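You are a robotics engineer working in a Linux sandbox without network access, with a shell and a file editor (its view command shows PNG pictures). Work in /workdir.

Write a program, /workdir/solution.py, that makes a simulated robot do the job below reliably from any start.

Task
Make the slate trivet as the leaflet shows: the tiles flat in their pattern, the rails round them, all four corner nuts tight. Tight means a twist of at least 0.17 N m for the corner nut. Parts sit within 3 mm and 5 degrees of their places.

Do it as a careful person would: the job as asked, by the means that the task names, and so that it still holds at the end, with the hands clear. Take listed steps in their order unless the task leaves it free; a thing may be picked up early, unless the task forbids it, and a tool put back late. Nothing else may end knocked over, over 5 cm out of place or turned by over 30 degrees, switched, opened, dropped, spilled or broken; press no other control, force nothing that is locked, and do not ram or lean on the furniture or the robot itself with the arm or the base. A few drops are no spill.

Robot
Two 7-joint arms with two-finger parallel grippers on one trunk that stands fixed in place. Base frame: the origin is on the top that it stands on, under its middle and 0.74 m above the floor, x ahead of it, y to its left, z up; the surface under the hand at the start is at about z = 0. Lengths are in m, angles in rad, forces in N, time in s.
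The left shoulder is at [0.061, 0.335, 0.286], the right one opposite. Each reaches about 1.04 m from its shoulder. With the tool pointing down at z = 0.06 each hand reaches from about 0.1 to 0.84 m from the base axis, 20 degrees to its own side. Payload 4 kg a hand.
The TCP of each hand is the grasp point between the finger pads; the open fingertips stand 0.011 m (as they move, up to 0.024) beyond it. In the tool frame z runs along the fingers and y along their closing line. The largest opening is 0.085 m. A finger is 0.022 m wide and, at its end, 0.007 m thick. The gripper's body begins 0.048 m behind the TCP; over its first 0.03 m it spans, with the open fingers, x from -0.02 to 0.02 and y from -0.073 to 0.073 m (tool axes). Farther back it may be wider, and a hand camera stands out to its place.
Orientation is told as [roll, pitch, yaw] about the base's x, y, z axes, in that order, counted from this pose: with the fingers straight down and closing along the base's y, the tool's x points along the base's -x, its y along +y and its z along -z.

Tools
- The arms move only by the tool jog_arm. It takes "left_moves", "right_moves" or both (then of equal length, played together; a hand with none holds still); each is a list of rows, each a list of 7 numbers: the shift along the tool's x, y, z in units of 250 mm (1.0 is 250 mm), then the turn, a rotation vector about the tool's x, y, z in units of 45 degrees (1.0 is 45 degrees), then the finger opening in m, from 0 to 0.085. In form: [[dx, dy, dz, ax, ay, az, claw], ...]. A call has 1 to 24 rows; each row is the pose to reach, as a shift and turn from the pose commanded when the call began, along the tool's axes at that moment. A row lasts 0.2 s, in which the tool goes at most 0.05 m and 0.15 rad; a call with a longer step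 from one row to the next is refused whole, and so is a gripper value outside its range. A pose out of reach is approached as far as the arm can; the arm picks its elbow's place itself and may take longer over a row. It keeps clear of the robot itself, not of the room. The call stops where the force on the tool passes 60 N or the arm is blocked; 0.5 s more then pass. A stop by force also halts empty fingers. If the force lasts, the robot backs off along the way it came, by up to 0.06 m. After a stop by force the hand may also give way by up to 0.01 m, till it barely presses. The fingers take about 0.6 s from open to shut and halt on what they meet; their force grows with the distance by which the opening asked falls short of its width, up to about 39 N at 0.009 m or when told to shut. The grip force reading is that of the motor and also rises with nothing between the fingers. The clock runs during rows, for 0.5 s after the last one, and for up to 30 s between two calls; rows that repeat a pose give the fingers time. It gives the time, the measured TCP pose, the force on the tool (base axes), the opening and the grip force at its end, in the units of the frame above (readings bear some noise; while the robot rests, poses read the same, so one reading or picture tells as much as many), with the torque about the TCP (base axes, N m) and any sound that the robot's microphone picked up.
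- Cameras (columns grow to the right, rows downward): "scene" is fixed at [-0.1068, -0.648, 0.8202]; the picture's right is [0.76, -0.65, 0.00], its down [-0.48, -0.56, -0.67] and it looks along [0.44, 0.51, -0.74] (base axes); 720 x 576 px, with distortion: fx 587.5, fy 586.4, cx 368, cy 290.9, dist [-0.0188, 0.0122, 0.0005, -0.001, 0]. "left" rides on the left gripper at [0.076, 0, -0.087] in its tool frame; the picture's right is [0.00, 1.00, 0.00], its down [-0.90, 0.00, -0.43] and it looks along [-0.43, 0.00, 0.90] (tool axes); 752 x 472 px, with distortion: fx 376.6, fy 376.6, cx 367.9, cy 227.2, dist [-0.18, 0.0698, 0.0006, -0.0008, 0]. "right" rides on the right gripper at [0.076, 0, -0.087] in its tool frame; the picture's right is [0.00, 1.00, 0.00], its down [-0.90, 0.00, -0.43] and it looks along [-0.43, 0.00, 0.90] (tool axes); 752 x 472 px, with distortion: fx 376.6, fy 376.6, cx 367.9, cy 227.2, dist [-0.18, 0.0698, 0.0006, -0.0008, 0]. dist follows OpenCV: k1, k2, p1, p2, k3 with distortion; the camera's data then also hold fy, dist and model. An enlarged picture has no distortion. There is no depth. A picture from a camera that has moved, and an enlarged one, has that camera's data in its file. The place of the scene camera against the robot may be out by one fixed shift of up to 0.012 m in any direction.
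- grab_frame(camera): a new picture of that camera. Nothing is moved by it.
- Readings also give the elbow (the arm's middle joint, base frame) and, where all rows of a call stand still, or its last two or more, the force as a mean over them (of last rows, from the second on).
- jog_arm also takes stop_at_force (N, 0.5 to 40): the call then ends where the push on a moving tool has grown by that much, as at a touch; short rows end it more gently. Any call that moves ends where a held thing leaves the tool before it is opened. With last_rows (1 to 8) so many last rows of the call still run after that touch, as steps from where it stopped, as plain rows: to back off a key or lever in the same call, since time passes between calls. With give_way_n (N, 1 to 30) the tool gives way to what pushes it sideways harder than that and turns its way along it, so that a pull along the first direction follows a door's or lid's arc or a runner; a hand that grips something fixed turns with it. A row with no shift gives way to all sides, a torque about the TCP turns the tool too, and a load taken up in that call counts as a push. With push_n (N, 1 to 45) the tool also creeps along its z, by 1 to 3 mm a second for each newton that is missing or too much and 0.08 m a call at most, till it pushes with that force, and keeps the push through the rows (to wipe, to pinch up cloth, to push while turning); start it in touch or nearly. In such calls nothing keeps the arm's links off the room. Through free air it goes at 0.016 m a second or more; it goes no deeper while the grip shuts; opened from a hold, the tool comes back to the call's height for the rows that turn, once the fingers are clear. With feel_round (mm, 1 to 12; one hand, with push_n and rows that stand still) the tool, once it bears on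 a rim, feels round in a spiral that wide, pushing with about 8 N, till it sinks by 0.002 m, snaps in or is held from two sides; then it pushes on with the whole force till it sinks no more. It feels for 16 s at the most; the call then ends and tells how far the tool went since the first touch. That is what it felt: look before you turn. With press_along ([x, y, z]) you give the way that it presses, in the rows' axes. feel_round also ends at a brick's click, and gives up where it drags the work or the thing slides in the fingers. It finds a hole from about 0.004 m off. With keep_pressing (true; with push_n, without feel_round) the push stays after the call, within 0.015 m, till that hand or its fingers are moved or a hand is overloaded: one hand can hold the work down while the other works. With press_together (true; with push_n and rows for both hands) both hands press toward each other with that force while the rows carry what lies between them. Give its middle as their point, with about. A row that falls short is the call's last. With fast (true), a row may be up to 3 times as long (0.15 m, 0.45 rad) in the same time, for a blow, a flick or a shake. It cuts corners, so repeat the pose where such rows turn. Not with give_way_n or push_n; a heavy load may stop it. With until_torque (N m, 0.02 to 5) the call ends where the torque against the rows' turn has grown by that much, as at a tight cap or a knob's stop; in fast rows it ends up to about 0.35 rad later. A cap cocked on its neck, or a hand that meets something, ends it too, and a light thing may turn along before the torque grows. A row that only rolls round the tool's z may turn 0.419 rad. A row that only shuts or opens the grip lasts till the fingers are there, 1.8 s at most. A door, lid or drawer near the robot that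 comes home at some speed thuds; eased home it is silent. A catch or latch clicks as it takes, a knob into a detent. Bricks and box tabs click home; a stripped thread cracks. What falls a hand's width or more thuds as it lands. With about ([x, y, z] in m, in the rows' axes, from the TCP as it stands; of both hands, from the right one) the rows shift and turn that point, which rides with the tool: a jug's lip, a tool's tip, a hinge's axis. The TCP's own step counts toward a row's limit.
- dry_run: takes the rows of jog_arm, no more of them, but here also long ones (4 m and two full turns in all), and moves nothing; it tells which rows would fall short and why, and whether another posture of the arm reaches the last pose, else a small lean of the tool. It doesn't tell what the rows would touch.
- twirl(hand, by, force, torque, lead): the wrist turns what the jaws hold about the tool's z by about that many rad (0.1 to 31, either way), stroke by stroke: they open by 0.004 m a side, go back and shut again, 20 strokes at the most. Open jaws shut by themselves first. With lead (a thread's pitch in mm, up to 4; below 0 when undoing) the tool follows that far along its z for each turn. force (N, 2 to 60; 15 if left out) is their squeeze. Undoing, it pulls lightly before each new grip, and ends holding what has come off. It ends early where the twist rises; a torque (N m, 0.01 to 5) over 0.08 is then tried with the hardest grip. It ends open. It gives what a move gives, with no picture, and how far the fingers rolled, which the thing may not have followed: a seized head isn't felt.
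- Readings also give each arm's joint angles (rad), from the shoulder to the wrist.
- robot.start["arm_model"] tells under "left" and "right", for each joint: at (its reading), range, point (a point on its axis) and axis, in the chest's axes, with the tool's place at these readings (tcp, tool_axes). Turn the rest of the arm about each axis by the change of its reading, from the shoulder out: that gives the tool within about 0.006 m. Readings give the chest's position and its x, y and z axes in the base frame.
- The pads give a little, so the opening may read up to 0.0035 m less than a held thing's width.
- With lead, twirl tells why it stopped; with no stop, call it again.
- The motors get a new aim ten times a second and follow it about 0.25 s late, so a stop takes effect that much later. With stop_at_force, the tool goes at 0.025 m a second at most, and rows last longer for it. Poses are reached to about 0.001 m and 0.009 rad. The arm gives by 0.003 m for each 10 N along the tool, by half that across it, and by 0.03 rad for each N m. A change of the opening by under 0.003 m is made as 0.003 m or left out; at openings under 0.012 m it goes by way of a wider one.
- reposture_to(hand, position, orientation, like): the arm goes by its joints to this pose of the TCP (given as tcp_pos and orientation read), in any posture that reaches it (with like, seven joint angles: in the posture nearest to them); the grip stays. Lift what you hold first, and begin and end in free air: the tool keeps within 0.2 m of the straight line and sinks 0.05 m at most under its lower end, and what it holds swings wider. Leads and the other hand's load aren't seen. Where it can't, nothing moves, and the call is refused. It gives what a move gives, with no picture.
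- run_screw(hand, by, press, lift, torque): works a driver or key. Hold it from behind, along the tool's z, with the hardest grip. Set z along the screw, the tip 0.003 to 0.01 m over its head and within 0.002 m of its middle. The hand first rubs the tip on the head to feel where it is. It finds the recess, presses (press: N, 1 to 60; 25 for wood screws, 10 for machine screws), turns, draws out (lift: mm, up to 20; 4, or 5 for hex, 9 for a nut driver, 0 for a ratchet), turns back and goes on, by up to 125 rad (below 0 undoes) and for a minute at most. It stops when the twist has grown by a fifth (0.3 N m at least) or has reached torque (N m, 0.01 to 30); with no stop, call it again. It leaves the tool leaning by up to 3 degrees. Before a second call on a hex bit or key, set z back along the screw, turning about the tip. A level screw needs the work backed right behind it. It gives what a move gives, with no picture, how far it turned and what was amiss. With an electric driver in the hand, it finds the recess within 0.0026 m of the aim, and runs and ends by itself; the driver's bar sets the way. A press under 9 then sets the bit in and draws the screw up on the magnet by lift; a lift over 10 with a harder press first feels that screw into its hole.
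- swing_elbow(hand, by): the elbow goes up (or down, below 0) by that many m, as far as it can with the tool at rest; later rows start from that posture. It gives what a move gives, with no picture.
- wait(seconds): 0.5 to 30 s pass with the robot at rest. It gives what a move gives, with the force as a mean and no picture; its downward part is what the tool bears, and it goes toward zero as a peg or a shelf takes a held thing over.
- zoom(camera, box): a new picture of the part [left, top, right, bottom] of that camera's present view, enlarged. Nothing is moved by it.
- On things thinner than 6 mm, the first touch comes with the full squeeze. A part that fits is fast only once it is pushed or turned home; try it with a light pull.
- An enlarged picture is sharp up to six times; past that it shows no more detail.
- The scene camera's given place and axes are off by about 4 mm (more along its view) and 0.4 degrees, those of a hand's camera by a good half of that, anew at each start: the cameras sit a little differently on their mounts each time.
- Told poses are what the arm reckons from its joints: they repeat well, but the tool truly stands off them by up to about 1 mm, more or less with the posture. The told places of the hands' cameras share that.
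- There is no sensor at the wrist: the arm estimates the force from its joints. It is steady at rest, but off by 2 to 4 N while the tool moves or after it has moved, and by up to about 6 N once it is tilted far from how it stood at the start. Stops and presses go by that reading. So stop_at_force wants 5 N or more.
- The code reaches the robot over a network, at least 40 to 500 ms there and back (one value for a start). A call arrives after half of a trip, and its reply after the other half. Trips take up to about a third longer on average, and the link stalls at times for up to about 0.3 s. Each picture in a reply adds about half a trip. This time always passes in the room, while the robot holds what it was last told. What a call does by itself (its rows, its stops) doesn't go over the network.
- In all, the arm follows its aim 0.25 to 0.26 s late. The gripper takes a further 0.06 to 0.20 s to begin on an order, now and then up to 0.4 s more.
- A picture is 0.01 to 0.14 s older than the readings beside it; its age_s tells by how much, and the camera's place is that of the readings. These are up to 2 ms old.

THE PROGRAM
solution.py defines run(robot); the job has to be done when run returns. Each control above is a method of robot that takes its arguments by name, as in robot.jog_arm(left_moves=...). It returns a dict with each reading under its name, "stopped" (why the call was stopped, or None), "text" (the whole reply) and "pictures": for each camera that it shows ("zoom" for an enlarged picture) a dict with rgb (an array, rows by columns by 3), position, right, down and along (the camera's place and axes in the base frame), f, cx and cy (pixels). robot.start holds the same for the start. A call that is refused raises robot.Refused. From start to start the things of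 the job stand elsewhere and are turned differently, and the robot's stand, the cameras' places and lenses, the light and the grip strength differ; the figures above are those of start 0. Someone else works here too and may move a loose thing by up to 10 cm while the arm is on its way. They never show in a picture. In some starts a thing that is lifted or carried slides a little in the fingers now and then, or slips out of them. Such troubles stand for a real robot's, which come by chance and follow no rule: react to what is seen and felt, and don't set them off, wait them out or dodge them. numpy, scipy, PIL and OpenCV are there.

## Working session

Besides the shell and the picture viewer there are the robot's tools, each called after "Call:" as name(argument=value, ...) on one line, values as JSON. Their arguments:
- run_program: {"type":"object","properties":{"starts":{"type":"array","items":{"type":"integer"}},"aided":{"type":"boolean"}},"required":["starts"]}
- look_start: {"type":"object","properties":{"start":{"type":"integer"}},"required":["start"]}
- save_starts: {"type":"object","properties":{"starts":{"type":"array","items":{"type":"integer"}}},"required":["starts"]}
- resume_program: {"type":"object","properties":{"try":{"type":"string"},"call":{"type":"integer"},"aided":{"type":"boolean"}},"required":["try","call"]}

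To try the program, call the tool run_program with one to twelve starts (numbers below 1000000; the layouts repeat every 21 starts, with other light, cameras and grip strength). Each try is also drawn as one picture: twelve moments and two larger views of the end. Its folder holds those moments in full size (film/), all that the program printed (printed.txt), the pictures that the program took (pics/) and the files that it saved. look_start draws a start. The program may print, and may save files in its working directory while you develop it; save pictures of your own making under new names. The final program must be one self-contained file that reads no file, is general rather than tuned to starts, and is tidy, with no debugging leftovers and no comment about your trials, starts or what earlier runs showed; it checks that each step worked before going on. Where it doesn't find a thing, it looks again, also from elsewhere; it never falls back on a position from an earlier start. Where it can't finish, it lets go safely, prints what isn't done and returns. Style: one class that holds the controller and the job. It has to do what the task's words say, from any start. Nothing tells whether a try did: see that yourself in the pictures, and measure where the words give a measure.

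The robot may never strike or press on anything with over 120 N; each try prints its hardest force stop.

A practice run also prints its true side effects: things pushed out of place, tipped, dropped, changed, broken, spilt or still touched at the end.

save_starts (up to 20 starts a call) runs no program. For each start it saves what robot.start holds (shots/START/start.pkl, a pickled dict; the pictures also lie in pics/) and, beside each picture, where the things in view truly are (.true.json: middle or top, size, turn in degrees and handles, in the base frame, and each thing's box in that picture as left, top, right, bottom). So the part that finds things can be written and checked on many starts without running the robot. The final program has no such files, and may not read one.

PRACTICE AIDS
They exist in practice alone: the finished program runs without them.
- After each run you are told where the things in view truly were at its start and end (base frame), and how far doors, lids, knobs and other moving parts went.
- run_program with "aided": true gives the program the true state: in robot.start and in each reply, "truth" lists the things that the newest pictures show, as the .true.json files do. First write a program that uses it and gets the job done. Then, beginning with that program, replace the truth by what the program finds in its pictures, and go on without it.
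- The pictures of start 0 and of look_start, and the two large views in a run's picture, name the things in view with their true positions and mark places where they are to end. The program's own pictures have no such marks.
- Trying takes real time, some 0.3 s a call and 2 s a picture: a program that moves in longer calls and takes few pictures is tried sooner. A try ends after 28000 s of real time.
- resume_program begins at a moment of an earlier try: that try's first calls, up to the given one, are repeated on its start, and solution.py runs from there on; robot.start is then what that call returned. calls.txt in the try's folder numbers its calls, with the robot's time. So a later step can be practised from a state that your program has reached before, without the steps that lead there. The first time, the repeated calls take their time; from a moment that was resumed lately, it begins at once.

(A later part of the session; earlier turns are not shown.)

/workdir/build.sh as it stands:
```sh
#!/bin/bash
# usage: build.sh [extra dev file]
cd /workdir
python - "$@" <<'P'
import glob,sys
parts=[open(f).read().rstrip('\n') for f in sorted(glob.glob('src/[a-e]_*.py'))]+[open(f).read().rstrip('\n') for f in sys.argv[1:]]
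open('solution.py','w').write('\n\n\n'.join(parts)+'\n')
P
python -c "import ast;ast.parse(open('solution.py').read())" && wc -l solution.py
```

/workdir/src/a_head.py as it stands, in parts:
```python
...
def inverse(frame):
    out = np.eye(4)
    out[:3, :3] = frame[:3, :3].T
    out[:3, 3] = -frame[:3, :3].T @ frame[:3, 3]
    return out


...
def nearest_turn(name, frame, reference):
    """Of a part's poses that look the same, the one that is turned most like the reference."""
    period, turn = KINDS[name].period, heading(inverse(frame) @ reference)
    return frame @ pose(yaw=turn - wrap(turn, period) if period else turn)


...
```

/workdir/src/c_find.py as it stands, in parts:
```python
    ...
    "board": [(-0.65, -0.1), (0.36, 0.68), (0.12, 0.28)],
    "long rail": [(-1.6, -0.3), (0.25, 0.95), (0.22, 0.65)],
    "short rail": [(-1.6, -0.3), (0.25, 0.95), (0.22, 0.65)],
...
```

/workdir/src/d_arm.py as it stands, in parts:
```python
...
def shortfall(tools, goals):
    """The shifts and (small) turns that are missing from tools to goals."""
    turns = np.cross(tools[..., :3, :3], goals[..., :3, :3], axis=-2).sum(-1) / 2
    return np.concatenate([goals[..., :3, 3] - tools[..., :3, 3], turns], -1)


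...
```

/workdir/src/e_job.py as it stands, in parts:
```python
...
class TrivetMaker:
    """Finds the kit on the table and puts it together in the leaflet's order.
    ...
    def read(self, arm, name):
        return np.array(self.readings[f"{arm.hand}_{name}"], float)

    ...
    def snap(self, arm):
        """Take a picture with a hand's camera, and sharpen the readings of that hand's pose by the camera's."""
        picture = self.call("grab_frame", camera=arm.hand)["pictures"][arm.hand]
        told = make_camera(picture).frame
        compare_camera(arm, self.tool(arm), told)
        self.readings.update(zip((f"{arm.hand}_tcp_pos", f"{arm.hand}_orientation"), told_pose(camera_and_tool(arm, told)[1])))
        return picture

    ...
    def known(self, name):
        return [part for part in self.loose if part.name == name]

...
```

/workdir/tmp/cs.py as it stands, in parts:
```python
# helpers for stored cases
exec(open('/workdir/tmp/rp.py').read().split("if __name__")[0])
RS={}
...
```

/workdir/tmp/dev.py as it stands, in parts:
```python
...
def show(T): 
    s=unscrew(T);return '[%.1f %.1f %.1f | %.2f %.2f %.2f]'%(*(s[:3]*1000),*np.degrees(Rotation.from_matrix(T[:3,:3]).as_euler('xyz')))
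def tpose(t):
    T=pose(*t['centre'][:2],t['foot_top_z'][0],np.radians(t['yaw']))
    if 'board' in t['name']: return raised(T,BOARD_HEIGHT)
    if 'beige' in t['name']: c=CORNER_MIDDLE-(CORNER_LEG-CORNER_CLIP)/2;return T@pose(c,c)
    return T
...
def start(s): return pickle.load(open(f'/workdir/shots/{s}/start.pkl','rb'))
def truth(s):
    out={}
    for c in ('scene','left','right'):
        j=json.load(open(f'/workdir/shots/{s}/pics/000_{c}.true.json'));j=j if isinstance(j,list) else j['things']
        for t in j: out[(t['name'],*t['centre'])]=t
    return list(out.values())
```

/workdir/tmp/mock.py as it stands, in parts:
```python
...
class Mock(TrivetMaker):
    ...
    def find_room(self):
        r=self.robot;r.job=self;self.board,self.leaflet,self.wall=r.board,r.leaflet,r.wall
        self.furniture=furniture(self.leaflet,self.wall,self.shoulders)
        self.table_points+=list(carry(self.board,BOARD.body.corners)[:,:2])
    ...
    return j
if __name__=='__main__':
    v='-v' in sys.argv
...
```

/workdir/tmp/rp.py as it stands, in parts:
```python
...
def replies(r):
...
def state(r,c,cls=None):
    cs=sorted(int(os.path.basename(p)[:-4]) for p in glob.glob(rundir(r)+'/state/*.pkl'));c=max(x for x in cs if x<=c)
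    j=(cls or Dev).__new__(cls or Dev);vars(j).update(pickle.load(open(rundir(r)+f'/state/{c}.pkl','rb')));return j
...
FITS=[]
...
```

```bash
cd /workdir && cat > tmp/e_room.py <<'E'
exec(open('/workdir/tmp/rp.py').read().split("if __name__")[0])
for s in map(int,sys.argv[1:]):
    r=Item(start=start(s),Refused=KeyError);j=TrivetMaker(r);t=time.time()
    try: j.find_room()
    except Exception as e: print(s,'ERR',repr(e));continue
    b=next(tpose(x) for x in truth(s) if 'board' in x['name']);e=shortfall(nearest_turn('long rail',j.board,b),b)
    print(s,'%.1fs'%(time.time()-t),'board err',(1000*e[:2]).round(1),np.degrees(e[5]).round(1),'wall vs leaflet',show(inverse(j.leaflet)@j.wall),'furn',len(j.furniture),flush=True);FITS.clear()
E
export OMP_NUM_THREADS=1 OPENBLAS_NUM_THREADS=1; (python tmp/e_room.py 13 14 15 16 17 18 19 21 22 26 28 36 39 > tmp/o2.txt 2>&1 &) ; python tmp/e_room.py 0 1 2 3 4 5 6 7 8 9 10 11 12; sleep 5; cat tmp/o2.txt; python tmp/mock.py 0 2>&1 | tail -3
```

```text
0 1.6s board err [ 2.6 -0.6] 0.2 wall vs leaflet [-16.2 231.4 0.0 | 0.00 0.00 4.01] furn 3
1 1.4s board err [-0.8 -1.6] -0.3 wall vs leaflet [4.6 256.0 0.0 | 0.00 0.00 -1.03] furn 3
2 1.3s board err [ 1.5 -0.1] -0.4 wall vs leaflet [-12.1 223.7 0.0 | 0.00 0.00 3.09] furn 3
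3 1.6s board err [ 0.2 -0.2] 0.4 wall vs leaflet [0.5 228.0 0.0 | 0.00 0.00 -0.11] furn 3
4 1.4s board err [-1.6  1.6] 0.4 wall vs leaflet [2.8 276.0 0.0 | 0.00 0.00 -0.57] furn 3
5 1.3s board err [-0.7  0.9] -0.8 wall vs leaflet [-3.6 256.0 0.0 | 0.00 0.00 0.80] furn 4
6 1.3s board err [-1.6  1.3] 0.7 wall vs leaflet [-9.7 211.8 0.0 | 0.00 0.00 2.64] furn 3
7 1.2s board err [ 0.4 -3.8] 0.1 wall vs leaflet [-29.7 250.2 0.0 | 0.00 0.00 6.76] furn 3
8 1.4s board err [-0.6  0.7] 0.4 wall vs leaflet [3.8 212.0 0.0 | 0.00 0.00 -1.03] furn 3
9 1.4s board err [2.1 3.8] 0.2 wall vs leaflet [-9.1 239.8 0.0 | 0.00 0.00 2.18] furn 3
10 1.3s board err [0.2 1.2] -0.2 wall vs leaflet [-9.0 235.8 0.0 | 0.00 0.00 2.18] furn 3
11 1.5s board err [0.6 2.3] -0.1 wall vs leaflet [5.0 280.0 0.0 | 0.00 0.00 -1.03] furn 3
12 1.6s board err [-0.4 -0.6] 0.0 wall vs leaflet [22.3 226.9 0.0 | 0.00 0.00 -5.61] furn 3
13 1.6s board err [-0.7  4.5] -1.4 wall vs leaflet [-2.9 208.0 0.0 | 0.00 0.00 0.80] furn 3
14 1.4s board err [-0.2 -2.1] -0.3 wall vs leaflet [28.2 246.4 0.0 | 0.00 0.00 -6.53] furn 3
15 1.6s board err [2.1 0.3] 0.6 wall vs leaflet [0.6 280.0 0.0 | 0.00 0.00 -0.11] furn 4
16 1.5s board err [-2.8 -5.4] 0.3 wall vs leaflet [0.5 236.0 0.0 | 0.00 0.00 -0.11] furn 3
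17 1.5s board err [-3.6  0.1] -0.6 wall vs leaflet [17.1 259.4 0.0 | 0.00 0.00 -3.78] furn 3
18 1.3s board err [ 1.2 -0.5] 0.4 wall vs leaflet [4.0 220.0 0.0 | 0.00 0.00 -1.03] furn 3
19 1.4s board err [-3.2 -0.1] -0.0 wall vs leaflet [-42.2 240.3 0.0 | 0.00 0.00 9.97] furn 3
21 1.4s board err [2.6 1.1] 0.3 wall vs leaflet [-10.7 231.8 0.0 | 0.00 0.00 2.64] furn 3
22 1.4s board err [-2.8  0.3] -0.1 wall vs leaflet [4.6 256.0 0.0 | 0.00 0.00 -1.03] furn 3
26 1.4s board err [1.2 1.2] 0.6 wall vs leaflet [-3.4 244.0 0.0 | 0.00 0.00 0.80] furn 4
28 1.3s board err [-1.4  0.4] 0.5 wall vs leaflet [-33.1 245.8 0.0 | 0.00 0.00 7.68] furn 3
36 1.6s board err [-2.   3.8] 0.2 wall vs leaflet [9.7 283.8 0.0 | 0.00 0.00 -1.95] furn 4
39 1.2s board err [2.2 0.6] 0.4 wall vs leaflet [2.2 216.0 0.0 | 0.00 0.00 -0.57] furn 3
 1175.3 s  relay nut
 1413.0 s  the trivet is finished
== start 0: clock 1413 cpu 16 calls 427 pics 94 repost 8 drags 13 minroom (0.007, 309, 0.007)
```

```bash
cd /workdir && ./build.sh tmp/devrun.py && rm -rf tmp/src_023 && cp -r src tmp/src_023
```

```text
2151 solution.py
```

Call:
run_program(starts=[23,28,30,36], aided=true)

```text
start 23: the program ran to its end; ended at 751 s after 463 calls; force stops 0; side effects: none; picture: runs/023_start23/film.png
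truly, at the start (base frame, m): trivet board middle [0.403, 0.01, 0.025], turned -93.0 degrees; long rail middle [0.094, 0.025, 0.008], turned 90.0 degrees; short rail middle [0.384, 0.183, 0.008], turned -1.0 degrees; long rail middle [0.258, -0.018, 0.008], turned -89.0 degrees; short rail middle [0.39, -0.189, 0.008], turned -5.0 degrees; orange square tile middle [0.463, 0.288, 0.006], turned 147.0 degrees; orange square tile middle [0.309, -0.426, 0.006], turned 29.0 degrees; green square tile middle [0.423, -0.367, 0.006], turned 71.0 degrees; green square tile middle [0.166, 0.035, 0.006], turned -100.0 degrees; beige corner tile middle [0.302, 0.264, 0.006], turned -152.0 degrees; beige corner tile middle [0.603, -0.388, 0.006], turned 117.0 degrees; beige corner tile middle [0.369, -0.269, 0.006], turned 80.0 degrees; beige corner tile middle [0.332, 0.37, 0.006], turned -103.0 degrees; black end tile middle [0.029, -0.131, 0.006], turned 20.0 degrees; grey end tile middle [0.201, 0.183, 0.006], turned -88.0 degrees; grey end tile middle [0.225, 0.419, 0.006], turned 90.0 degrees
truly, at the end (base frame, m): trivet board middle [0.403, 0.01, 0.025], turned -93.0 degrees; long rail middle [0.486, 0.007, 0.028], turned 87.0 degrees; short rail middle [0.384, 0.183, 0.008], turned -1.0 degrees; long rail middle [0.32, 0.013, 0.028], turned -93.0 degrees; short rail middle [0.398, -0.116, 0.028], turned -3.0 degrees; orange square tile middle [0.368, 0.012, 0.026], turned 132.0 degrees; orange square tile middle [0.438, 0.008, 0.026], turned 132.0 degrees; green square tile middle [0.405, 0.045, 0.026], turned 42.0 degrees; green square tile middle [0.402, -0.026, 0.026], turned -48.0 degrees; beige corner tile middle [0.442, 0.045, 0.026], turned 177.0 degrees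; beige corner tile middle [0.365, -0.026, 0.026], turned -2.0 degrees; beige corner tile middle [0.44, -0.029, 0.026], turned 87.0 degrees; beige corner tile middle [0.367, 0.049, 0.026], turned -92.0 degrees; black end tile middle [0.373, 0.101, 0.026], turned 88.0 degrees; grey end tile middle [0.442, 0.097, 0.026], turned -93.0 degrees; grey end tile middle [0.364, -0.079, 0.026], turned 88.0 degrees
  134.1 s  [56] long rail laid, 1.2 mm and 0.2 degrees off
  168.9 s  [75] long rail laid, 1.1 mm and 0.1 degrees off
  210.0 s  [102] orange tile laid, 0.5 mm and 0.2 degrees off
  240.1 s  [123] orange tile laid, 0.5 mm and 0.1 degrees off
  272.5 s  [145] green tile laid, 1.2 mm and 0.0 degrees off
  305.6 s  [165] green tile laid, 0.4 mm and 0.1 degrees off
  334.1 s  [185] beige tile laid, 0.7 mm and 0.0 degrees off
  373.6 s  [213] beige tile laid, 0.8 mm and 0.3 degrees off
  420.1 s  [241] beige tile laid, 0.3 mm and 0.1 degrees off
  458.1 s  [267] beige tile laid, 0.9 mm and 0.4 degrees off
  507.6 s  [301] black tile laid, 0.9 mm and 0.1 degrees off
  530.5 s  [310] the fingers did not close on the black tile as they should
  589.6 s  [351] black tile laid, 1.1 mm and 0.0 degrees off
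  625.5 s  [377] grey tile laid, 0.6 mm and 0.1 degrees off
  659.5 s  [395] grey tile laid, 0.6 mm and 0.4 degrees off
  699.6 s  [425] the short rail is hemmed in
  703.4 s  [428] the short rail is hemmed in
  707.3 s  [431] the short rail is hemmed in
  711.2 s  [434] the short rail is hemmed in
  715.1 s  [437] the short rail is hemmed in
  718.8 s  [440] the short rail is hemmed in
  723.6 s  [443] the short rail is hemmed in
  727.4 s  [446] the short rail is hemmed in
  731.4 s  [449] the short rail is hemmed in
  735.3 s  [452] the short rail is hemmed in
  739.2 s  [455] the short rail is hemmed in
  743.1 s  [458] the short rail is hemmed in
  747.0 s  [461] the short rail is hemmed in
  747.0 s  [461] giving up: too much has gone wrong with this step
  750.4 s  [463] not done: short rail, short rail, nut, nut, nut, nut

start 28: the program ran to its end; ended at 1805 s after 734 calls; force stops 0; side effects: none; picture: runs/023_start28/film.png
truly, at the start (base frame, m): trivet board middle [0.449, -0.117, 0.025], turned -45.0 degrees; long rail middle [0.329, -0.257, 0.008], turned -52.0 degrees; short rail middle [0.261, -0.061, 0.008], turned 43.0 degrees; long rail middle [0.214, -0.349, 0.008], turned -46.0 degrees; short rail middle [0.56, -0.24, 0.008], turned -135.0 degrees; orange square tile middle [-0.023, -0.105, 0.006], turned 88.0 degrees; orange square tile middle [0.695, -0.413, 0.006], turned -8.0 degrees; green square tile middle [0.448, -0.408, 0.006], turned -155.0 degrees; green square tile middle [0.14, 0.209, 0.006], turned 108.0 degrees; beige corner tile middle [0.281, 0.083, 0.006], turned -13.0 degrees; beige corner tile middle [0.655, -0.563, 0.006], turned -132.0 degrees; beige corner tile middle [0.641, -0.325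, 0.006], turned -169.0 degrees; beige corner tile middle [0.335, 0.208, 0.006], turned 0.0 degrees; black end tile middle [0.785, -0.486, 0.006], turned -83.0 degrees; grey end tile middle [0.025, 0.167, 0.006], turned -72.0 degrees; grey end tile middle [0.099, 0.03, 0.006], turned 42.0 degrees
truly, at the end (base frame, m): trivet board middle [0.449, -0.116, 0.025], turned -45.0 degrees; long rail middle [0.39, -0.176, 0.028], turned -45.0 degrees; short rail middle [0.36, -0.029, 0.028], turned 45.0 degrees; long rail middle [0.508, -0.057, 0.028], turned -45.0 degrees; short rail middle [0.537, -0.204, 0.028], turned -135.0 degrees; orange square tile middle [0.474, -0.092, 0.026], turned 180.0 degrees; orange square tile middle [0.425, -0.141, 0.026], turned 0.0 degrees; green square tile middle [0.473, -0.141, 0.026], turned -90.0 degrees; green square tile middle [0.425, -0.092, 0.026], turned 0.0 degrees; beige corner tile middle [0.396, -0.116, 0.026], turned -45.0 degrees; beige corner tile middle [0.501, -0.116, 0.026], turned 135.0 degrees; beige corner tile middle [0.449, -0.064, 0.026], turned -135.0 degrees; beige corner tile middle [0.449, -0.169, 0.026], turned 45.0 degrees; black end tile middle [0.537, -0.154, 0.026], turned -45.0 degrees; grey end tile middle [0.41, -0.028, 0.026], turned 135.0 degrees; grey end tile middle [0.488, -0.205, 0.026], turned 135.0 degrees
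  105.1 s  [35] the right hand has no clear way
  142.8 s  [56] long rail laid, 0.6 mm and 0.0 degrees off
  175.4 s  [78] the long rail isn't where it was
  193.3 s  [87] long rail laid, 0.7 mm and 0.2 degrees off
  220.9 s  [106] orange tile laid, 0.4 mm and 0.2 degrees off
  220.9 s  [106] the left hand has no clear way
  283.3 s  [138] orange tile laid, 1.0 mm and 0.6 degrees off
  314.3 s  [159] green tile laid, 0.3 mm and 0.2 degrees off
  314.3 s  [159] the right hand has no clear way
  357.8 s  [183] green tile laid, 1.1 mm and 0.2 degrees off
  391.5 s  [209] beige tile laid, 0.5 mm and 0.0 degrees off
  422.8 s  [230] beige tile laid, 0.3 mm and 0.1 degrees off
  422.8 s  [230] the right hand has no clear way
  456.4 s  [253] beige tile laid, 0.9 mm and 0.2 degrees off
  506.8 s  [286] beige tile laid, 0.7 mm and 0.2 degrees off
  549.1 s  [316] black tile laid, 0.9 mm and 0.1 degrees off
  598.1 s  [348] black tile laid, 1.5 mm and 0.4 degrees off
  643.9 s  [373] grey tile laid, 0.2 mm and 0.3 degrees off
  706.7 s  [411] grey tile laid, 0.4 mm and 0.1 degrees off
  710.2 s  [413] the black tile needs a closer look
  721.6 s  [420] black tile laid, 1.4 mm and 0.0 degrees off
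  759.3 s  [446] short rail laid, 0.9 mm and 0.2 degrees off
  761.5 s  [448] the black tile needs a closer look
  772.8 s  [457] black tile laid, 0.5 mm and 0.2 degrees off
  774.9 s  [459] the orange tile needs a closer look
  777.8 s  [461] the orange tile isn't where it was
  786.4 s  [466] orange tile laid, 0.7 mm and 0.3 degrees off
  834.1 s  [497] short rail laid, 0.1 mm and 0.1 degrees off
  852.0 s  [512] nut laid, 1.3 mm and 0.0 degrees off
 1063.0 s  [550] nut tight
 1083.6 s  [567] nut laid, 1.2 mm and 0.0 degrees off
 1296.0 s  [607] nut tight
 1325.7 s  [624] nut laid, 0.6 mm and 0.0 degrees off
 1534.8 s  [662] nut tight
 1573.3 s  [687] nut laid, 0.3 mm and 0.0 degrees off
 1799.3 s  [731] nut tight
 1804.5 s  [734] the trivet is finished

start 30: the program ran to its end; ended at 1601 s after 655 calls; force stops 0; side effects: none; picture: runs/023_start30/film.png
truly, at the start (base frame, m): trivet board middle [0.455, 0.008, 0.025], turned -91.0 degrees; long rail middle [0.19, -0.02, 0.008], turned -86.0 degrees; short rail middle [0.452, 0.22, 0.008], turned 17.0 degrees; long rail middle [0.267, 0.021, 0.008], turned -85.0 degrees; short rail middle [0.406, -0.201, 0.008], turned -5.0 degrees; orange square tile middle [0.409, 0.315, 0.006], turned -112.0 degrees; orange square tile middle [0.094, -0.161, 0.006], turned -153.0 degrees; green square tile middle [0.254, -0.224, 0.006], turned -4.0 degrees; green square tile middle [0.272, 0.498, 0.006], turned -64.0 degrees; beige corner tile middle [0.605, 0.366, 0.006], turned 109.0 degrees; beige corner tile middle [0.185, -0.416, 0.006], turned 108.0 degrees; beige corner tile middle [0.426, -0.344, 0.006], turned 169.0 degrees; beige corner tile middle [0.459, 0.411, 0.006],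 turned 143.0 degrees; black end tile middle [0.396, -0.47, 0.006], turned 36.0 degrees; grey end tile middle [0.268, 0.223, 0.006], turned 31.0 degrees; grey end tile middle [0.271, 0.331, 0.006], turned -132.0 degrees
truly, at the end (base frame, m): trivet board middle [0.454, 0.008, 0.025], turned -91.0 degrees; long rail middle [0.538, 0.007, 0.028], turned -91.0 degrees; short rail middle [0.457, 0.133, 0.028], turned -1.0 degrees; long rail middle [0.371, 0.009, 0.028], turned -91.0 degrees; short rail middle [0.453, -0.117, 0.028], turned -1.0 degrees; orange square tile middle [0.49, 0.008, 0.026], turned -136.0 degrees; orange square tile middle [0.42, 0.009, 0.026], turned 134.0 degrees; green square tile middle [0.454, -0.027, 0.026], turned -46.0 degrees; green square tile middle [0.455, 0.043, 0.026], turned -136.0 degrees; beige corner tile middle [0.416, -0.028, 0.026], turned -1.0 degrees; beige corner tile middle [0.418, 0.046, 0.026], turned -91.0 degrees; beige corner tile middle [0.493, 0.045, 0.026], turned 179.0 degrees; beige corner tile middle [0.492, -0.03, 0.026], turned 89.0 degrees; black end tile middle [0.42, 0.099, 0.026], turned 89.0 degrees; grey end tile middle [0.417, -0.081, 0.026], turned -91.0 degrees; grey end tile middle [0.491, 0.097, 0.026], turned -91.0 degrees
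  115.1 s  [40] the fingers met something on the way down to the long rail
  122.2 s  [45] the long rail isn't where it was
  158.7 s  [69] long rail laid, 0.5 mm and 0.3 degrees off
  182.7 s  [87] long rail laid, 0.7 mm and 0.1 degrees off
  210.0 s  [108] orange tile laid, 1.0 mm and 0.2 degrees off
  240.4 s  [130] orange tile laid, 0.5 mm and 0.1 degrees off
  266.2 s  [149] green tile laid, 0.3 mm and 0.1 degrees off
  298.6 s  [173] green tile laid, 0.4 mm and 0.3 degrees off
  326.9 s  [193] beige tile laid, 0.5 mm and 0.4 degrees off
  358.9 s  [214] beige tile laid, 0.7 mm and 0.1 degrees off
  393.9 s  [239] beige tile laid, 0.6 mm and 0.1 degrees off
  429.9 s  [261] beige tile laid, 0.3 mm and 0.1 degrees off
  475.5 s  [294] black tile laid, 0.4 mm and 0.0 degrees off
  511.0 s  [316] the black tile isn't where it was
  532.9 s  [332] black tile laid, 0.2 mm and 0.1 degrees off
  561.8 s  [351] grey tile laid, 0.9 mm and 0.1 degrees off
  593.2 s  [372] grey tile laid, 0.2 mm and 0.2 degrees off
  620.7 s  [393] short rail laid, 0.5 mm and 0.0 degrees off
  650.0 s  [414] short rail laid, 0.8 mm and 0.4 degrees off
  653.8 s  [416] the nut isn't where it was
  681.5 s  [437] nut laid, 0.2 mm and 0.0 degrees off
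  888.4 s  [475] nut tight
  906.6 s  [488] nut laid, 0.4 mm and 0.0 degrees off
 1114.7 s  [526] nut tight
 1137.3 s  [545] nut laid, 0.1 mm and 0.0 degrees off
 1342.6 s  [583] nut tight
 1383.4 s  [611] nut laid, 0.5 mm and 0.0 degrees off
 1596.0 s  [652] nut tight
 1601.3 s  [655] the trivet is finished

start 36: the program ran to its end; ended at 496 s after 281 calls; force stops 0; side effects: none; picture: runs/023_start36/film.png
truly, at the start (base frame, m): trivet board middle [0.444, -0.088, 0.025], turned 180.0 degrees; long rail middle [0.492, 0.145, 0.008], turned -175.0 degrees; short rail middle [0.638, -0.054, 0.008], turned -90.0 degrees; long rail middle [0.463, 0.066, 0.008], turned 172.0 degrees; short rail middle [0.268, -0.053, 0.008], turned -86.0 degrees; orange square tile middle [0.741, 0.032, 0.006], turned -148.0 degrees; orange square tile middle [0.252, 0.094, 0.006], turned 89.0 degrees; green square tile middle [0.147, -0.324, 0.006], turned -87.0 degrees; green square tile middle [0.779, 0.164, 0.006], turned -27.0 degrees; beige corner tile middle [0.748, -0.259, 0.006], turned -15.0 degrees; beige corner tile middle [0.102, 0.007, 0.006], turned -84.0 degrees; beige corner tile middle [0.167, -0.106, 0.006], turned 128.0 degrees; beige corner tile middle [0.943, 0.005, 0.006], turned 8.0 degrees; black end tile middle [0.388, 0.25, 0.006], turned 75.0 degrees; grey end tile middle [0.85, -0.106, 0.006], turned 24.0 degrees; grey end tile middle [0.717, -0.119, 0.006], turned -138.0 degrees
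truly, at the end (base frame, m): trivet board middle [0.444, -0.088, 0.025], turned 180.0 degrees; long rail middle [0.446, -0.005, 0.028], turned 180.0 degrees; short rail middle [0.638, -0.054, 0.008], turned -90.0 degrees; long rail middle [0.444, -0.171, 0.028], turned 180.0 degrees; short rail middle [0.268, -0.053, 0.008], turned -86.0 degrees; orange square tile middle [0.444, -0.124, 0.026], turned -135.0 degrees; orange square tile middle [0.445, -0.054, 0.026], turned 134.0 degrees; green square tile middle [0.409, -0.088, 0.026], turned -46.0 degrees; green square tile middle [0.48, -0.089, 0.026], turned -46.0 degrees; beige corner tile middle [0.481, -0.127, 0.026], turned 90.0 degrees; beige corner tile middle [0.407, -0.05, 0.026], turned -90.0 degrees; beige corner tile middle [0.483, -0.052, 0.026], turned 180.0 degrees; beige corner tile middle [0.943, 0.005, 0.006], turned 8.0 degrees; black end tile middle [0.388, 0.25, 0.006], turned 75.0 degrees; grey end tile middle [0.85, -0.106, 0.006], turned 24.0 degrees; grey end tile middle [0.717, -0.119, 0.006], turned -138.0 degrees
  153.6 s  [65] long rail laid, 0.6 mm and 0.1 degrees off
  183.0 s  [87] long rail laid, 0.6 mm and 0.2 degrees off
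  209.6 s  [106] orange tile laid, 0.5 mm and 0.1 degrees off
  237.6 s  [126] orange tile laid, 0.8 mm and 0.0 degrees off
  277.2 s  [156] green tile laid, 0.7 mm and 0.0 degrees off
  324.5 s  [182] green tile laid, 0.1 mm and 0.1 degrees off
  367.8 s  [211] beige tile laid, 0.4 mm and 0.1 degrees off
  371.1 s  [212] the right hand has no clear way
  418.4 s  [238] beige tile laid, 0.2 mm and 0.3 degrees off
  462.6 s  [266] beige tile laid, 0.3 mm and 0.0 degrees off
  466.3 s  [268] no hand can touch the beige tile
  472.4 s  [269] no hand can touch the beige tile
  474.4 s  [270] no hand can touch the beige tile
  476.4 s  [271] no hand can touch the beige tile
  478.3 s  [272] no hand can touch the beige tile
  480.4 s  [273] no hand can touch the beige tile
  482.3 s  [274] no hand can touch the beige tile
  484.2 s  [275] no hand can touch the beige tile
  486.2 s  [276] no hand can touch the beige tile
  488.3 s  [277] no hand can touch the beige tile
  490.3 s  [278] no hand can touch the beige tile
  492.2 s  [279] no hand can touch the beige tile
  494.2 s  [280] no hand can touch the beige tile
  494.2 s  [280] giving up: too much has gone wrong with this step
  496.2 s  [281] not done: beige tile, black tile, black tile, grey tile, grey tile, short rail, short rail, nut, nut, nut, nut
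```

```bash
cd /workdir; python tmp/rp.py 23_23 396 431; python tmp/rp.py 23_36 262 272
```

```text
396 662.9 jog_ l 9  [385.8 18.5 140.6 | 0.40 0.00 153.32] op 0.0851 gf 0 F [ 0.6 -1.1 -1.4] Tz 0.18  
397 662.9 grab l 0  [385.8 18.5 140.6 | 0.40 0.00 153.32] op 0.0851 gf 0 F [ 0.6 -1.1 -1.4] Tz 0.18  ['443_left.png']
398 666.3 jog_ l 6  [400.2 -190.4 100.7 | -0.29 -0.11 175.27] op 0.0560 gf 0 F [ 1.1 -0.6 -2.1] Tz 0.08  
399 666.3 grab l 0  [400.2 -190.4 100.7 | -0.29 -0.11 175.27] op 0.0560 gf 0 F [ 1.1 -0.6 -2.1] Tz 0.08  ['445_left.png']
400 668.3 jog_ l 2  [399.9 -189.4 54.1 | -0.17 -0.11 175.27] op 0.0420 gf 0 F [ 0.1 -0.5  0.4] Tz 0.16  
401 670.1 jog_ l 5 {'stop_at_force': 8} [400.5 -189.6 32.8 | -0.17 0.00 175.27] op 0.0420 gf 0 F [ 0.3 -1.2 -1.1] Tz 0.10  
402 671.3 jog_ l 1  [400.4 -189.6 32.6 | -0.17 -0.11 175.27] op 0.0259 gf 42 F [ 0.6 -1.1 -1.7] Tz 0.10  
403 672.9 jog_ l 4  [407.2 -115.2 96.3 | 0.29 0.00 177.10] op 0.0259 gf 43 F [ 0.2 -1.5 -1.7] Tz 0.03  
404 672.9 grab l 0  [407.2 -115.2 96.3 | 0.29 0.00 177.10] op 0.0259 gf 43 F [ 0.2 -1.5 -1.7] Tz 0.03  ['450_left.png']
405 674.9 jog_ l 1  [407.2 -115.8 86.2 | 0.11 -0.29 177.22] op 0.0259 gf 43 F [ 1.4  0.4 -2.4] Tz 0.24  
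406 674.9 grab l 0  [407.2 -115.8 86.2 | 0.11 -0.29 177.22] op 0.0259 gf 43 F [ 1.4  0.4 -2.4] Tz 0.24  ['452_left.png']
407 676.6 jog_ l 2  [407.0 -115.9 85.8 | 0.11 -0.17 177.10] op 0.0259 gf 43 F [ 0.3  0.6 -1.1] Tz 0.20  
408 676.6 grab l 0  [407.0 -115.9 85.8 | 0.11 -0.17 177.10] op 0.0259 gf 43 F [ 0.3  0.6 -1.1] Tz 0.20  ['454_left.png']
409 678.3 jog_ l 2  [406.8 -115.4 85.5 | 0.11 -0.17 177.10] op 0.0259 gf 42 F [ 0.6 -0.2 -1. ] Tz 0.02  
410 678.3 grab l 0  [406.8 -115.4 85.5 | 0.11 -0.17 177.10] op 0.0259 gf 42 F [ 0.6 -0.2 -1. ] Tz 0.02  ['456_left.png']
411 680.1 jog_ l 2  [406.5 -115.9 85.7 | 0.52 -0.52 177.50] op 0.0259 gf 43 F [ 1.2 -2.  -2.7] Tz 0.00  
412 681.4 jog_ l 2  [407.3 -116.0 85.9 | 0.23 -0.29 177.10] op 0.0259 gf 43 F [ 0.6  0.2 -1.6] Tz -0.10  
413 681.4 grab l 0  [407.3 -116.0 85.9 | 0.23 -0.29 177.10] op 0.0259 gf 43 F [ 0.6  0.2 -1.6] Tz -0.10  ['459_left.png']
414 683.9 jog_ l 6 {'stop_at_force': 8} [408.1 -115.8 59.2 | 0.29 -0.57 177.22] op 0.0259 gf 42 F [ 2.1 -1.8  1.5] Tz 0.24  
415 685.1 jog_ l 1  [407.7 -115.3 57.7 | 0.29 -0.40 177.27] op 0.0329 gf 0 F [ 0.6 -0.9 -0.2] Tz 0.05  
416 687.0 jog_ l 2  [407.7 -115.9 126.2 | 0.29 -0.40 177.27] op 0.0329 gf 0 F [ 0.1 -2.1 -1.4] Tz 0.09  
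417 687.0 grab l 0  [407.7 -115.9 126.2 | 0.29 -0.40 177.27] op 0.0329 gf 0 F [ 0.1 -2.1 -1.4] Tz 0.09  ['463_left.png']
418 690.1 jog_ l 3  [397.8 -115.7 71.4 | 0.00 0.11 177.33] op 0.0136 gf 0 F [-0.3 -0.2 -1. ] Tz -0.04  
419 691.9 jog_ l 5 {'stop_at_force': 12} [398.0 -115.8 65.3 | -0.11 0.00 177.33] op 0.0140 gf 1 F [-0.2  0.8  0.5] Tz -0.05 stopped in row 5 (left hand): the force on the tool changed by as much as was asked; the commanded pose now lies on the row's line, as far along as the tool got 
420 693.3 jog_ l 3  [397.8 -116.4 70.3 | 0.00 0.11 177.33] op 0.0136 gf 0 F [ 0.9  0.6 -3. ] Tz 0.08  
421 695.3 jog_ l 6 {'stop_at_force': 28} [397.6 -116.7 64.6 | 0.11 -0.23 177.33] op 0.0136 gf 0 F [ 0.9  0.3 -1.9] Tz 0.07 stopped in row 6 (left hand): the force on the tool changed by as much as was asked; the commanded pose now lies on the row's line, as far along as the tool got 
422 696.9 jog_ l 3  [363.2 -114.2 104.8 | 0.11 -0.11 177.33] op 0.0136 gf 0 F [-0.4 -1.9 -2.1] Tz 0.02  
423 696.9 grab l 0  [363.2 -114.2 104.8 | 0.11 -0.11 177.33] op 0.0136 gf 0 F [-0.4 -1.9 -2.1] Tz 0.02  ['470_left.png']
424 699.6 jog_ l 2  [306.6 -111.6 103.7 | -0.17 0.23 177.39] op 0.0136 gf 0 F [ 1.1 -0.1 -1.4] Tz -0.02  
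425 699.6 grab l 0  [306.6 -111.6 103.7 | -0.17 0.23 177.39] op 0.0136 gf 0 F [ 1.1 -0.1 -1.4] Tz -0.02  ['472_left.png']
426 701.5 wait r 0 {'seconds': 0.5} [432.3 -625.4 188.7 | -0.00 0.17 -160.60] op 0.0140 gf 0 F [0.7 0.4 0.5] Tz 0.23  
427 703.4 jog_ l 1  [304.8 -112.0 103.5 | -0.23 0.00 177.33] op 0.0136 gf 0 F [ 0.2 -0.5 -1.7] Tz -0.14  
428 703.4 grab l 0  [304.8 -112.0 103.5 | -0.23 0.00 177.33] op 0.0136 gf 0 F [ 0.2 -0.5 -1.7] Tz -0.14  ['475_left.png']
429 705.3 wait r 0 {'seconds': 0.5} [432.3 -625.4 188.7 | -0.00 0.17 -160.60] op 0.0140 gf 0 F [0.6 0.4 0.4] Tz 0.24  
430 707.3 jog_ l 1  [304.9 -112.0 103.4 | -0.23 0.00 177.33] op 0.0136 gf 0 F [ 0.1 -0.5 -1.7] Tz -0.14  
431 707.3 grab l 0  [304.9 -112.0 103.4 | -0.23 0.00 177.33] op 0.0136 gf 0 F [ 0.1 -0.5 -1.7] Tz -0.14  ['478_left.png']
262 458.2 jog_ r 4 {'stop_at_force': 6} [353.8 -55.3 56.1 | 0.11 0.11 -135.39] op 0.0143 gf 0 F [1.  1.9 0.4] Tz 0.05 stopped in row 4 (right hand): the force on the tool changed by as much as was asked; the commanded pose now lies on the row's line, as far along as the tool got 
263 460.4 jog_ r 7  [394.4 -39.3 56.0 | 0.00 -0.11 -135.28] op 0.0143 gf 0 F [-4.5 -2.4  4.6] Tz -0.03  
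264 461.4 jog_ r 1  [395.8 -39.0 55.9 | 0.00 0.00 -135.28] op 0.0143 gf 0 F [-2.9 -0.7  3.8] Tz 0.00  
265 462.6 jog_ r 2  [372.1 -62.9 94.5 | 0.11 0.29 -135.33] op 0.0140 gf 0 F [-1.4  1.  -1.2] Tz 0.11  
266 462.6 grab r 0  [372.1 -62.9 94.5 | 0.11 0.29 -135.33] op 0.0140 gf 0 F [-1.4  1.  -1.2] Tz 0.11  ['306_right.png']
267 466.3 jog_ r 8  [146.3 -43.2 280.0 | 0.00 0.00 -175.61] op 0.0851 gf 0 F [ 0.2 -0.3 -0.2] Tz -0.03  
268 466.3 grab r 0  [146.3 -43.2 280.0 | 0.00 0.00 -175.61] op 0.0851 gf 0 F [ 0.2 -0.3 -0.2] Tz -0.03  ['308_right.png']
269 472.4 wait r 0 {'seconds': 0.5} [147.1 -43.0 279.7 | 0.00 -0.11 -175.61] op 0.0851 gf 0 F [ 0.3 -0.4 -0.2] Tz -0.03  
270 474.4 wait r 0 {'seconds': 0.5} [147.1 -43.0 279.7 | 0.00 -0.11 -175.61] op 0.0851 gf 0 F [ 0.2 -0.3 -0.3] Tz -0.02  
271 476.4 wait r 0 {'seconds': 0.5} [147.1 -43.0 279.7 | 0.00 -0.11 -175.61] op 0.0851 gf 0 F [ 0.2 -0.5 -0.2] Tz -0.02  
272 478.3 wait r 0 {'seconds': 0.5} [147.1 -43.0 279.7 | 0.00 -0.11 -175.61] op 0.0851 gf 0 F [ 0.3 -0.2 -0.2] Tz -0.03  
```

View /workdir/runs/023_start23/film.png

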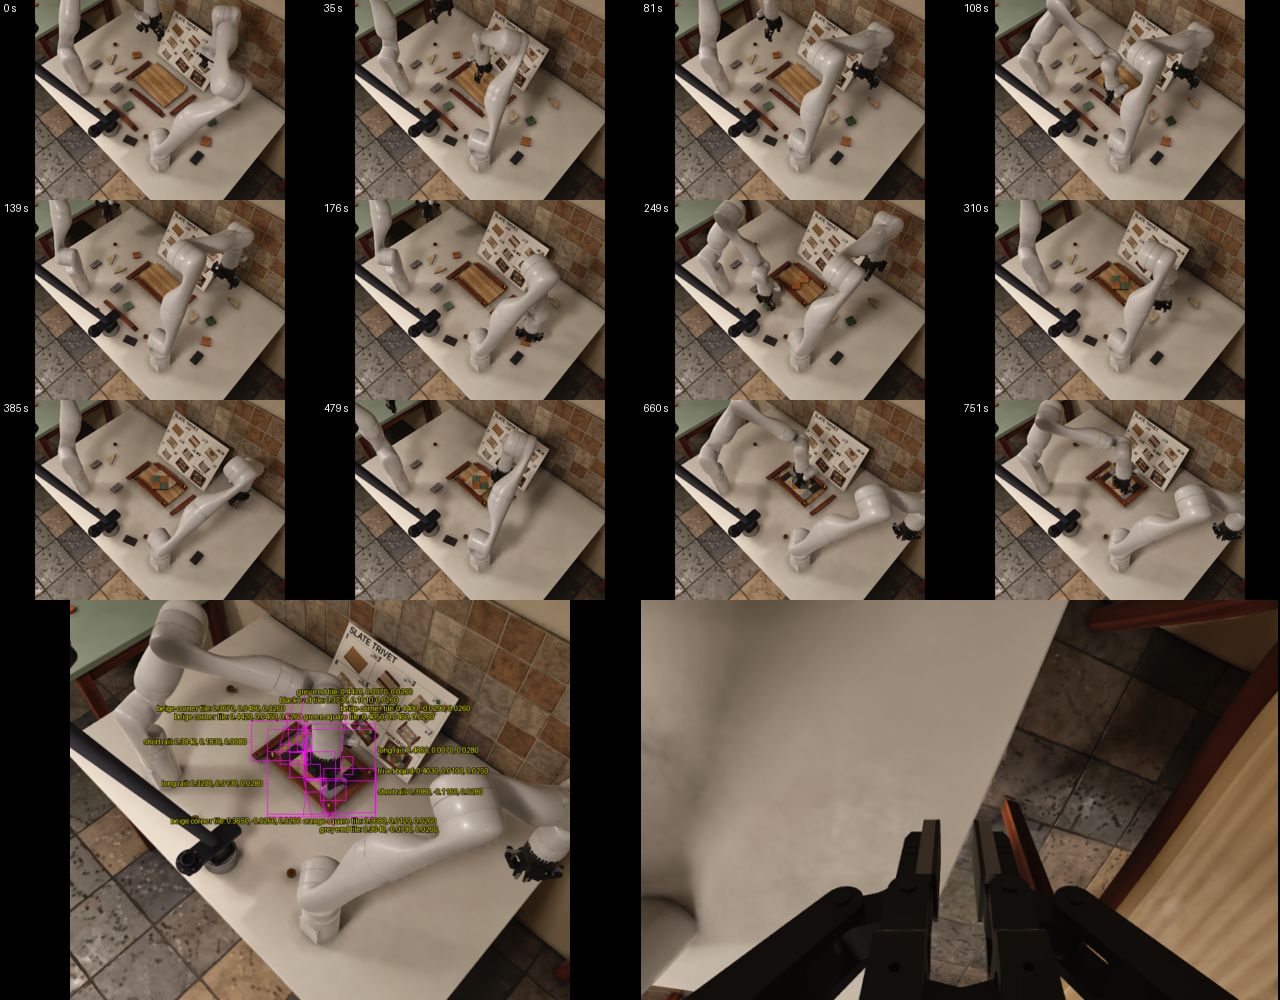

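```bash
cd /workdir && cat > tmp/tr.py <<'E'
# tr.py RUN name a b : truth of things matching name, in the true board's axes
exec(open('/workdir/tmp/rp.py').read().split("if __name__")[0])
R=replies(sys.argv[1]);last=None;B=None
for c in sorted(R):
    T=R[c][2].get('truth') or []
    T=T if isinstance(T,list) else T['things']
    for t in T:
        if 'board' in t['name']: B=tpose(t)
    if int(sys.argv[3])<=c<=int(sys.argv[4]) and R[c][0] in('grab_frame','jog_arm'):
        s=' ; '.join(f"{t['name'][:9]} {show(inverse(B)@tpose(t))} top {t['foot_top_z'][1]}" for t in T if sys.argv[2] in t['name'])
        if s!=last: print(c,s);last=s
E
python tmp/tr.py 23_23 'short' 396 431; python - <<'E'
exec(open('/workdir/tmp/rp.py').read().split("if __name__")[0])
R=replies('23_23');print(R[421][2]['text']);print(R[423][2]['truth'][:3])
E
```

```text
396 short rai [-171.8 -28.0 -20.0 | 0.00 0.00 92.00] top 0.016 ; short rai [199.4 -2.6 -20.0 | 0.00 0.00 88.00] top 0.016
403 short rai [-171.8 -28.0 -20.0 | 0.00 0.00 92.00] top 0.016 ; short rai [125.1 0.6 44.0 | 0.00 0.00 90.00] top 0.08
404 short rai [-171.8 -28.0 -20.0 | 0.00 0.00 92.00] top 0.016 ; short rai [125.1 0.6 42.0 | 0.00 0.00 90.00] top 0.079
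405 short rai [-171.8 -28.0 -20.0 | 0.00 0.00 92.00] top 0.016 ; short rai [125.1 0.6 34.0 | 0.00 0.00 90.00] top 0.07
406 short rai [-171.8 -28.0 -20.0 | 0.00 0.00 92.00] top 0.016 ; short rai [125.1 0.6 33.0 | 0.00 0.00 90.00] top 0.07
409 short rai [-171.8 -28.0 -20.0 | 0.00 0.00 92.00] top 0.016 ; short rai [125.1 0.6 33.0 | 0.00 0.00 90.00] top 0.069
410 short rai [-171.8 -28.0 -20.0 | 0.00 0.00 92.00] top 0.016 ; short rai [125.1 0.6 33.0 | 0.00 0.00 90.00] top 0.07
411 short rai [-171.8 -28.0 -20.0 | 0.00 0.00 92.00] top 0.016 ; short rai [125.2 -0.4 32.0 | 0.00 0.00 91.00] top 0.07
412 short rai [-171.8 -28.0 -20.0 | 0.00 0.00 92.00] top 0.016 ; short rai [125.1 0.6 33.0 | 0.00 0.00 90.00] top 0.07
414 short rai [-171.8 -28.0 -20.0 | 0.00 0.00 92.00] top 0.016 ; short rai [125.1 1.5 5.0 | 0.00 0.00 90.00] top 0.045
415 short rai [-171.8 -28.0 -20.0 | 0.00 0.00 92.00] top 0.016 ; short rai [125.1 1.5 0.0 | 0.00 0.00 90.00] top 0.045
419 short rai [-171.8 -28.0 -20.0 | 0.00 0.00 92.00] top 0.016 ; short rai [126.1 1.6 0.0 | 0.00 0.00 90.00] top 0.045
421 short rai [-171.8 -28.0 -20.0 | 0.00 0.00 92.00] top 0.016 ; short rai [126.1 1.6 0.0 | 0.00 0.00 90.00] top 0.036
clock: 695.3
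left_tcp_pos: [0.3976, -0.1167, 0.0646]
left_orientation: [0.002, -0.004, 3.095]
left_ft_force: [0.9, 0.3, -1.9]
left_torque: [-0.18, 0.12, 0.07]
left_opening: 0.0136
left_grip_force: 0.0
left_joint angles: [1.101, 0.85, 0.332, 1.405, -0.312, 0.939, -0.642]
left_elbow: [0.2088, 0.0491, 0.5618]
right_tcp_pos: [0.4323, -0.6254, 0.1887]
right_orientation: [0.0, 0.003, -2.803]
right_ft_force: [0.6, 0.5, 0.5]
right_torque: [0.05, 0.35, 0.23]
right_opening: 0.014
right_grip_force: 0.0
right_joint angles: [-0.937, 0.541, -0.407, 1.58, 0.232, 1.068, 0.81]
right_elbow: [0.182, -0.5061, 0.648]
left joints allow a turn about the tool's z of: [4.538, -2.793]
chest position: [0.0, -0.0001, 0.2858]
chest axes: [[1.0, 0.0, 0.0], [0.0, 1.0, 0.0], [0.0, 0.0, 1.0]]
stopped in row 6 (left hand): the force on the tool changed by as much as was asked; the commanded pose now lies on the row's line, as far along as the tool got
[{'name': 'trivet board', 'centre': [0.403, 0.01, 0.025], 'size': [0.276, 0.192, 0.049], 'yaw': -93.0, 'tilt': 0, 'foot_top_z': [0.0, 0.049]}, {'name': 'long rail', 'centre': [0.486, 0.007, 0.028], 'size': [0.276, 0.026, 0.016], 'yaw': 87.0, 'tilt': 0, 'foot_top_z': [0.02, 0.036]}, {'name': 'short rail', 'centre': [0.384, 0.183, 0.008], 'size': [0.192, 0.026, 0.016], 'yaw': -1.0, 'tilt': 0, 'foot_top_z': [0.0, 0.016]}]
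```

```bash
cd /workdir && python - <<'E'
exec(open('/workdir/tmp/rp.py').read().split("if __name__")[0])
j=state('23_36',270)
print([(p.name,show(p.frame),p.distance) for p in j.loose])
print('leaf',show(j.leaflet),'wall',show(j.wall),j.shoulders)
for t in truth(36): print(t['name'],t['centre'])
j=state('23_36',266);print([(p.name,show(p.frame),p.distance) for p in j.known('beige tile')])
E
```

```text
[('short rail', '[268.9 -53.2 0.0 | 0.00 0.00 94.28]', np.float64(0.22528578658868778)), ('grey tile', '[717.8 -119.0 0.0 | 0.00 0.00 42.88]', np.float64(0.41250459374270604)), ('short rail', '[638.7 -53.2 0.0 | 0.00 0.00 90.08]', np.float64(0.3568375095965862)), ('nut', '[147.0 73.4 0.0 | 0.00 0.00 -0.00]', np.float64(0.16653760681748098)), ('black tile', '[388.2 249.6 0.0 | 0.00 0.00 75.14]', np.float64(0.41579357361323743)), ('nut', '[78.7 92.8 0.0 | 0.00 0.00 -0.00]', np.float64(0.21364171830314807)), ('nut', '[591.5 271.8 0.0 | 0.00 0.00 -0.00]', np.float64(0.46882257092536217)), ('nut', '[704.3 112.4 0.0 | 0.00 0.00 -0.00]', np.float64(0.228070201116091)), ('black tile', '[39.4 -141.3 0.0 | 0.00 0.00 107.42]', np.float64(0.413769610069983)), ('grey tile', '[851.5 -105.4 0.0 | 0.00 0.00 24.46]', np.float64(0.3938989222769728)), ('beige tile', '[225.9 -311.2 0.0 | 0.00 0.00 94.09]', inf)]
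leaf [450.7 -214.1 0.0 | 0.00 0.00 -178.08] wall [453.7 -500.4 0.0 | 0.00 0.00 -179.74] [[ 0.0601  0.3299  0.2858]
 [ 0.0601 -0.3301  0.2858]]
trivet board [0.444, -0.088, 0.025]
long rail [0.492, 0.145, 0.008]
short rail [0.638, -0.054, 0.008]
long rail [0.463, 0.066, 0.008]
short rail [0.268, -0.053, 0.008]
orange square tile [0.741, 0.032, 0.006]
orange square tile [0.252, 0.094, 0.006]
green square tile [0.147, -0.324, 0.006]
green square tile [0.779, 0.164, 0.006]
beige corner tile [0.748, -0.259, 0.006]
beige corner tile [0.102, 0.007, 0.006]
beige corner tile [0.167, -0.106, 0.006]
beige corner tile [0.943, 0.005, 0.006]
black end tile [0.388, 0.25, 0.006]
grey end tile [0.85, -0.106, 0.006]
grey end tile [0.717, -0.119, 0.006]
[]
```

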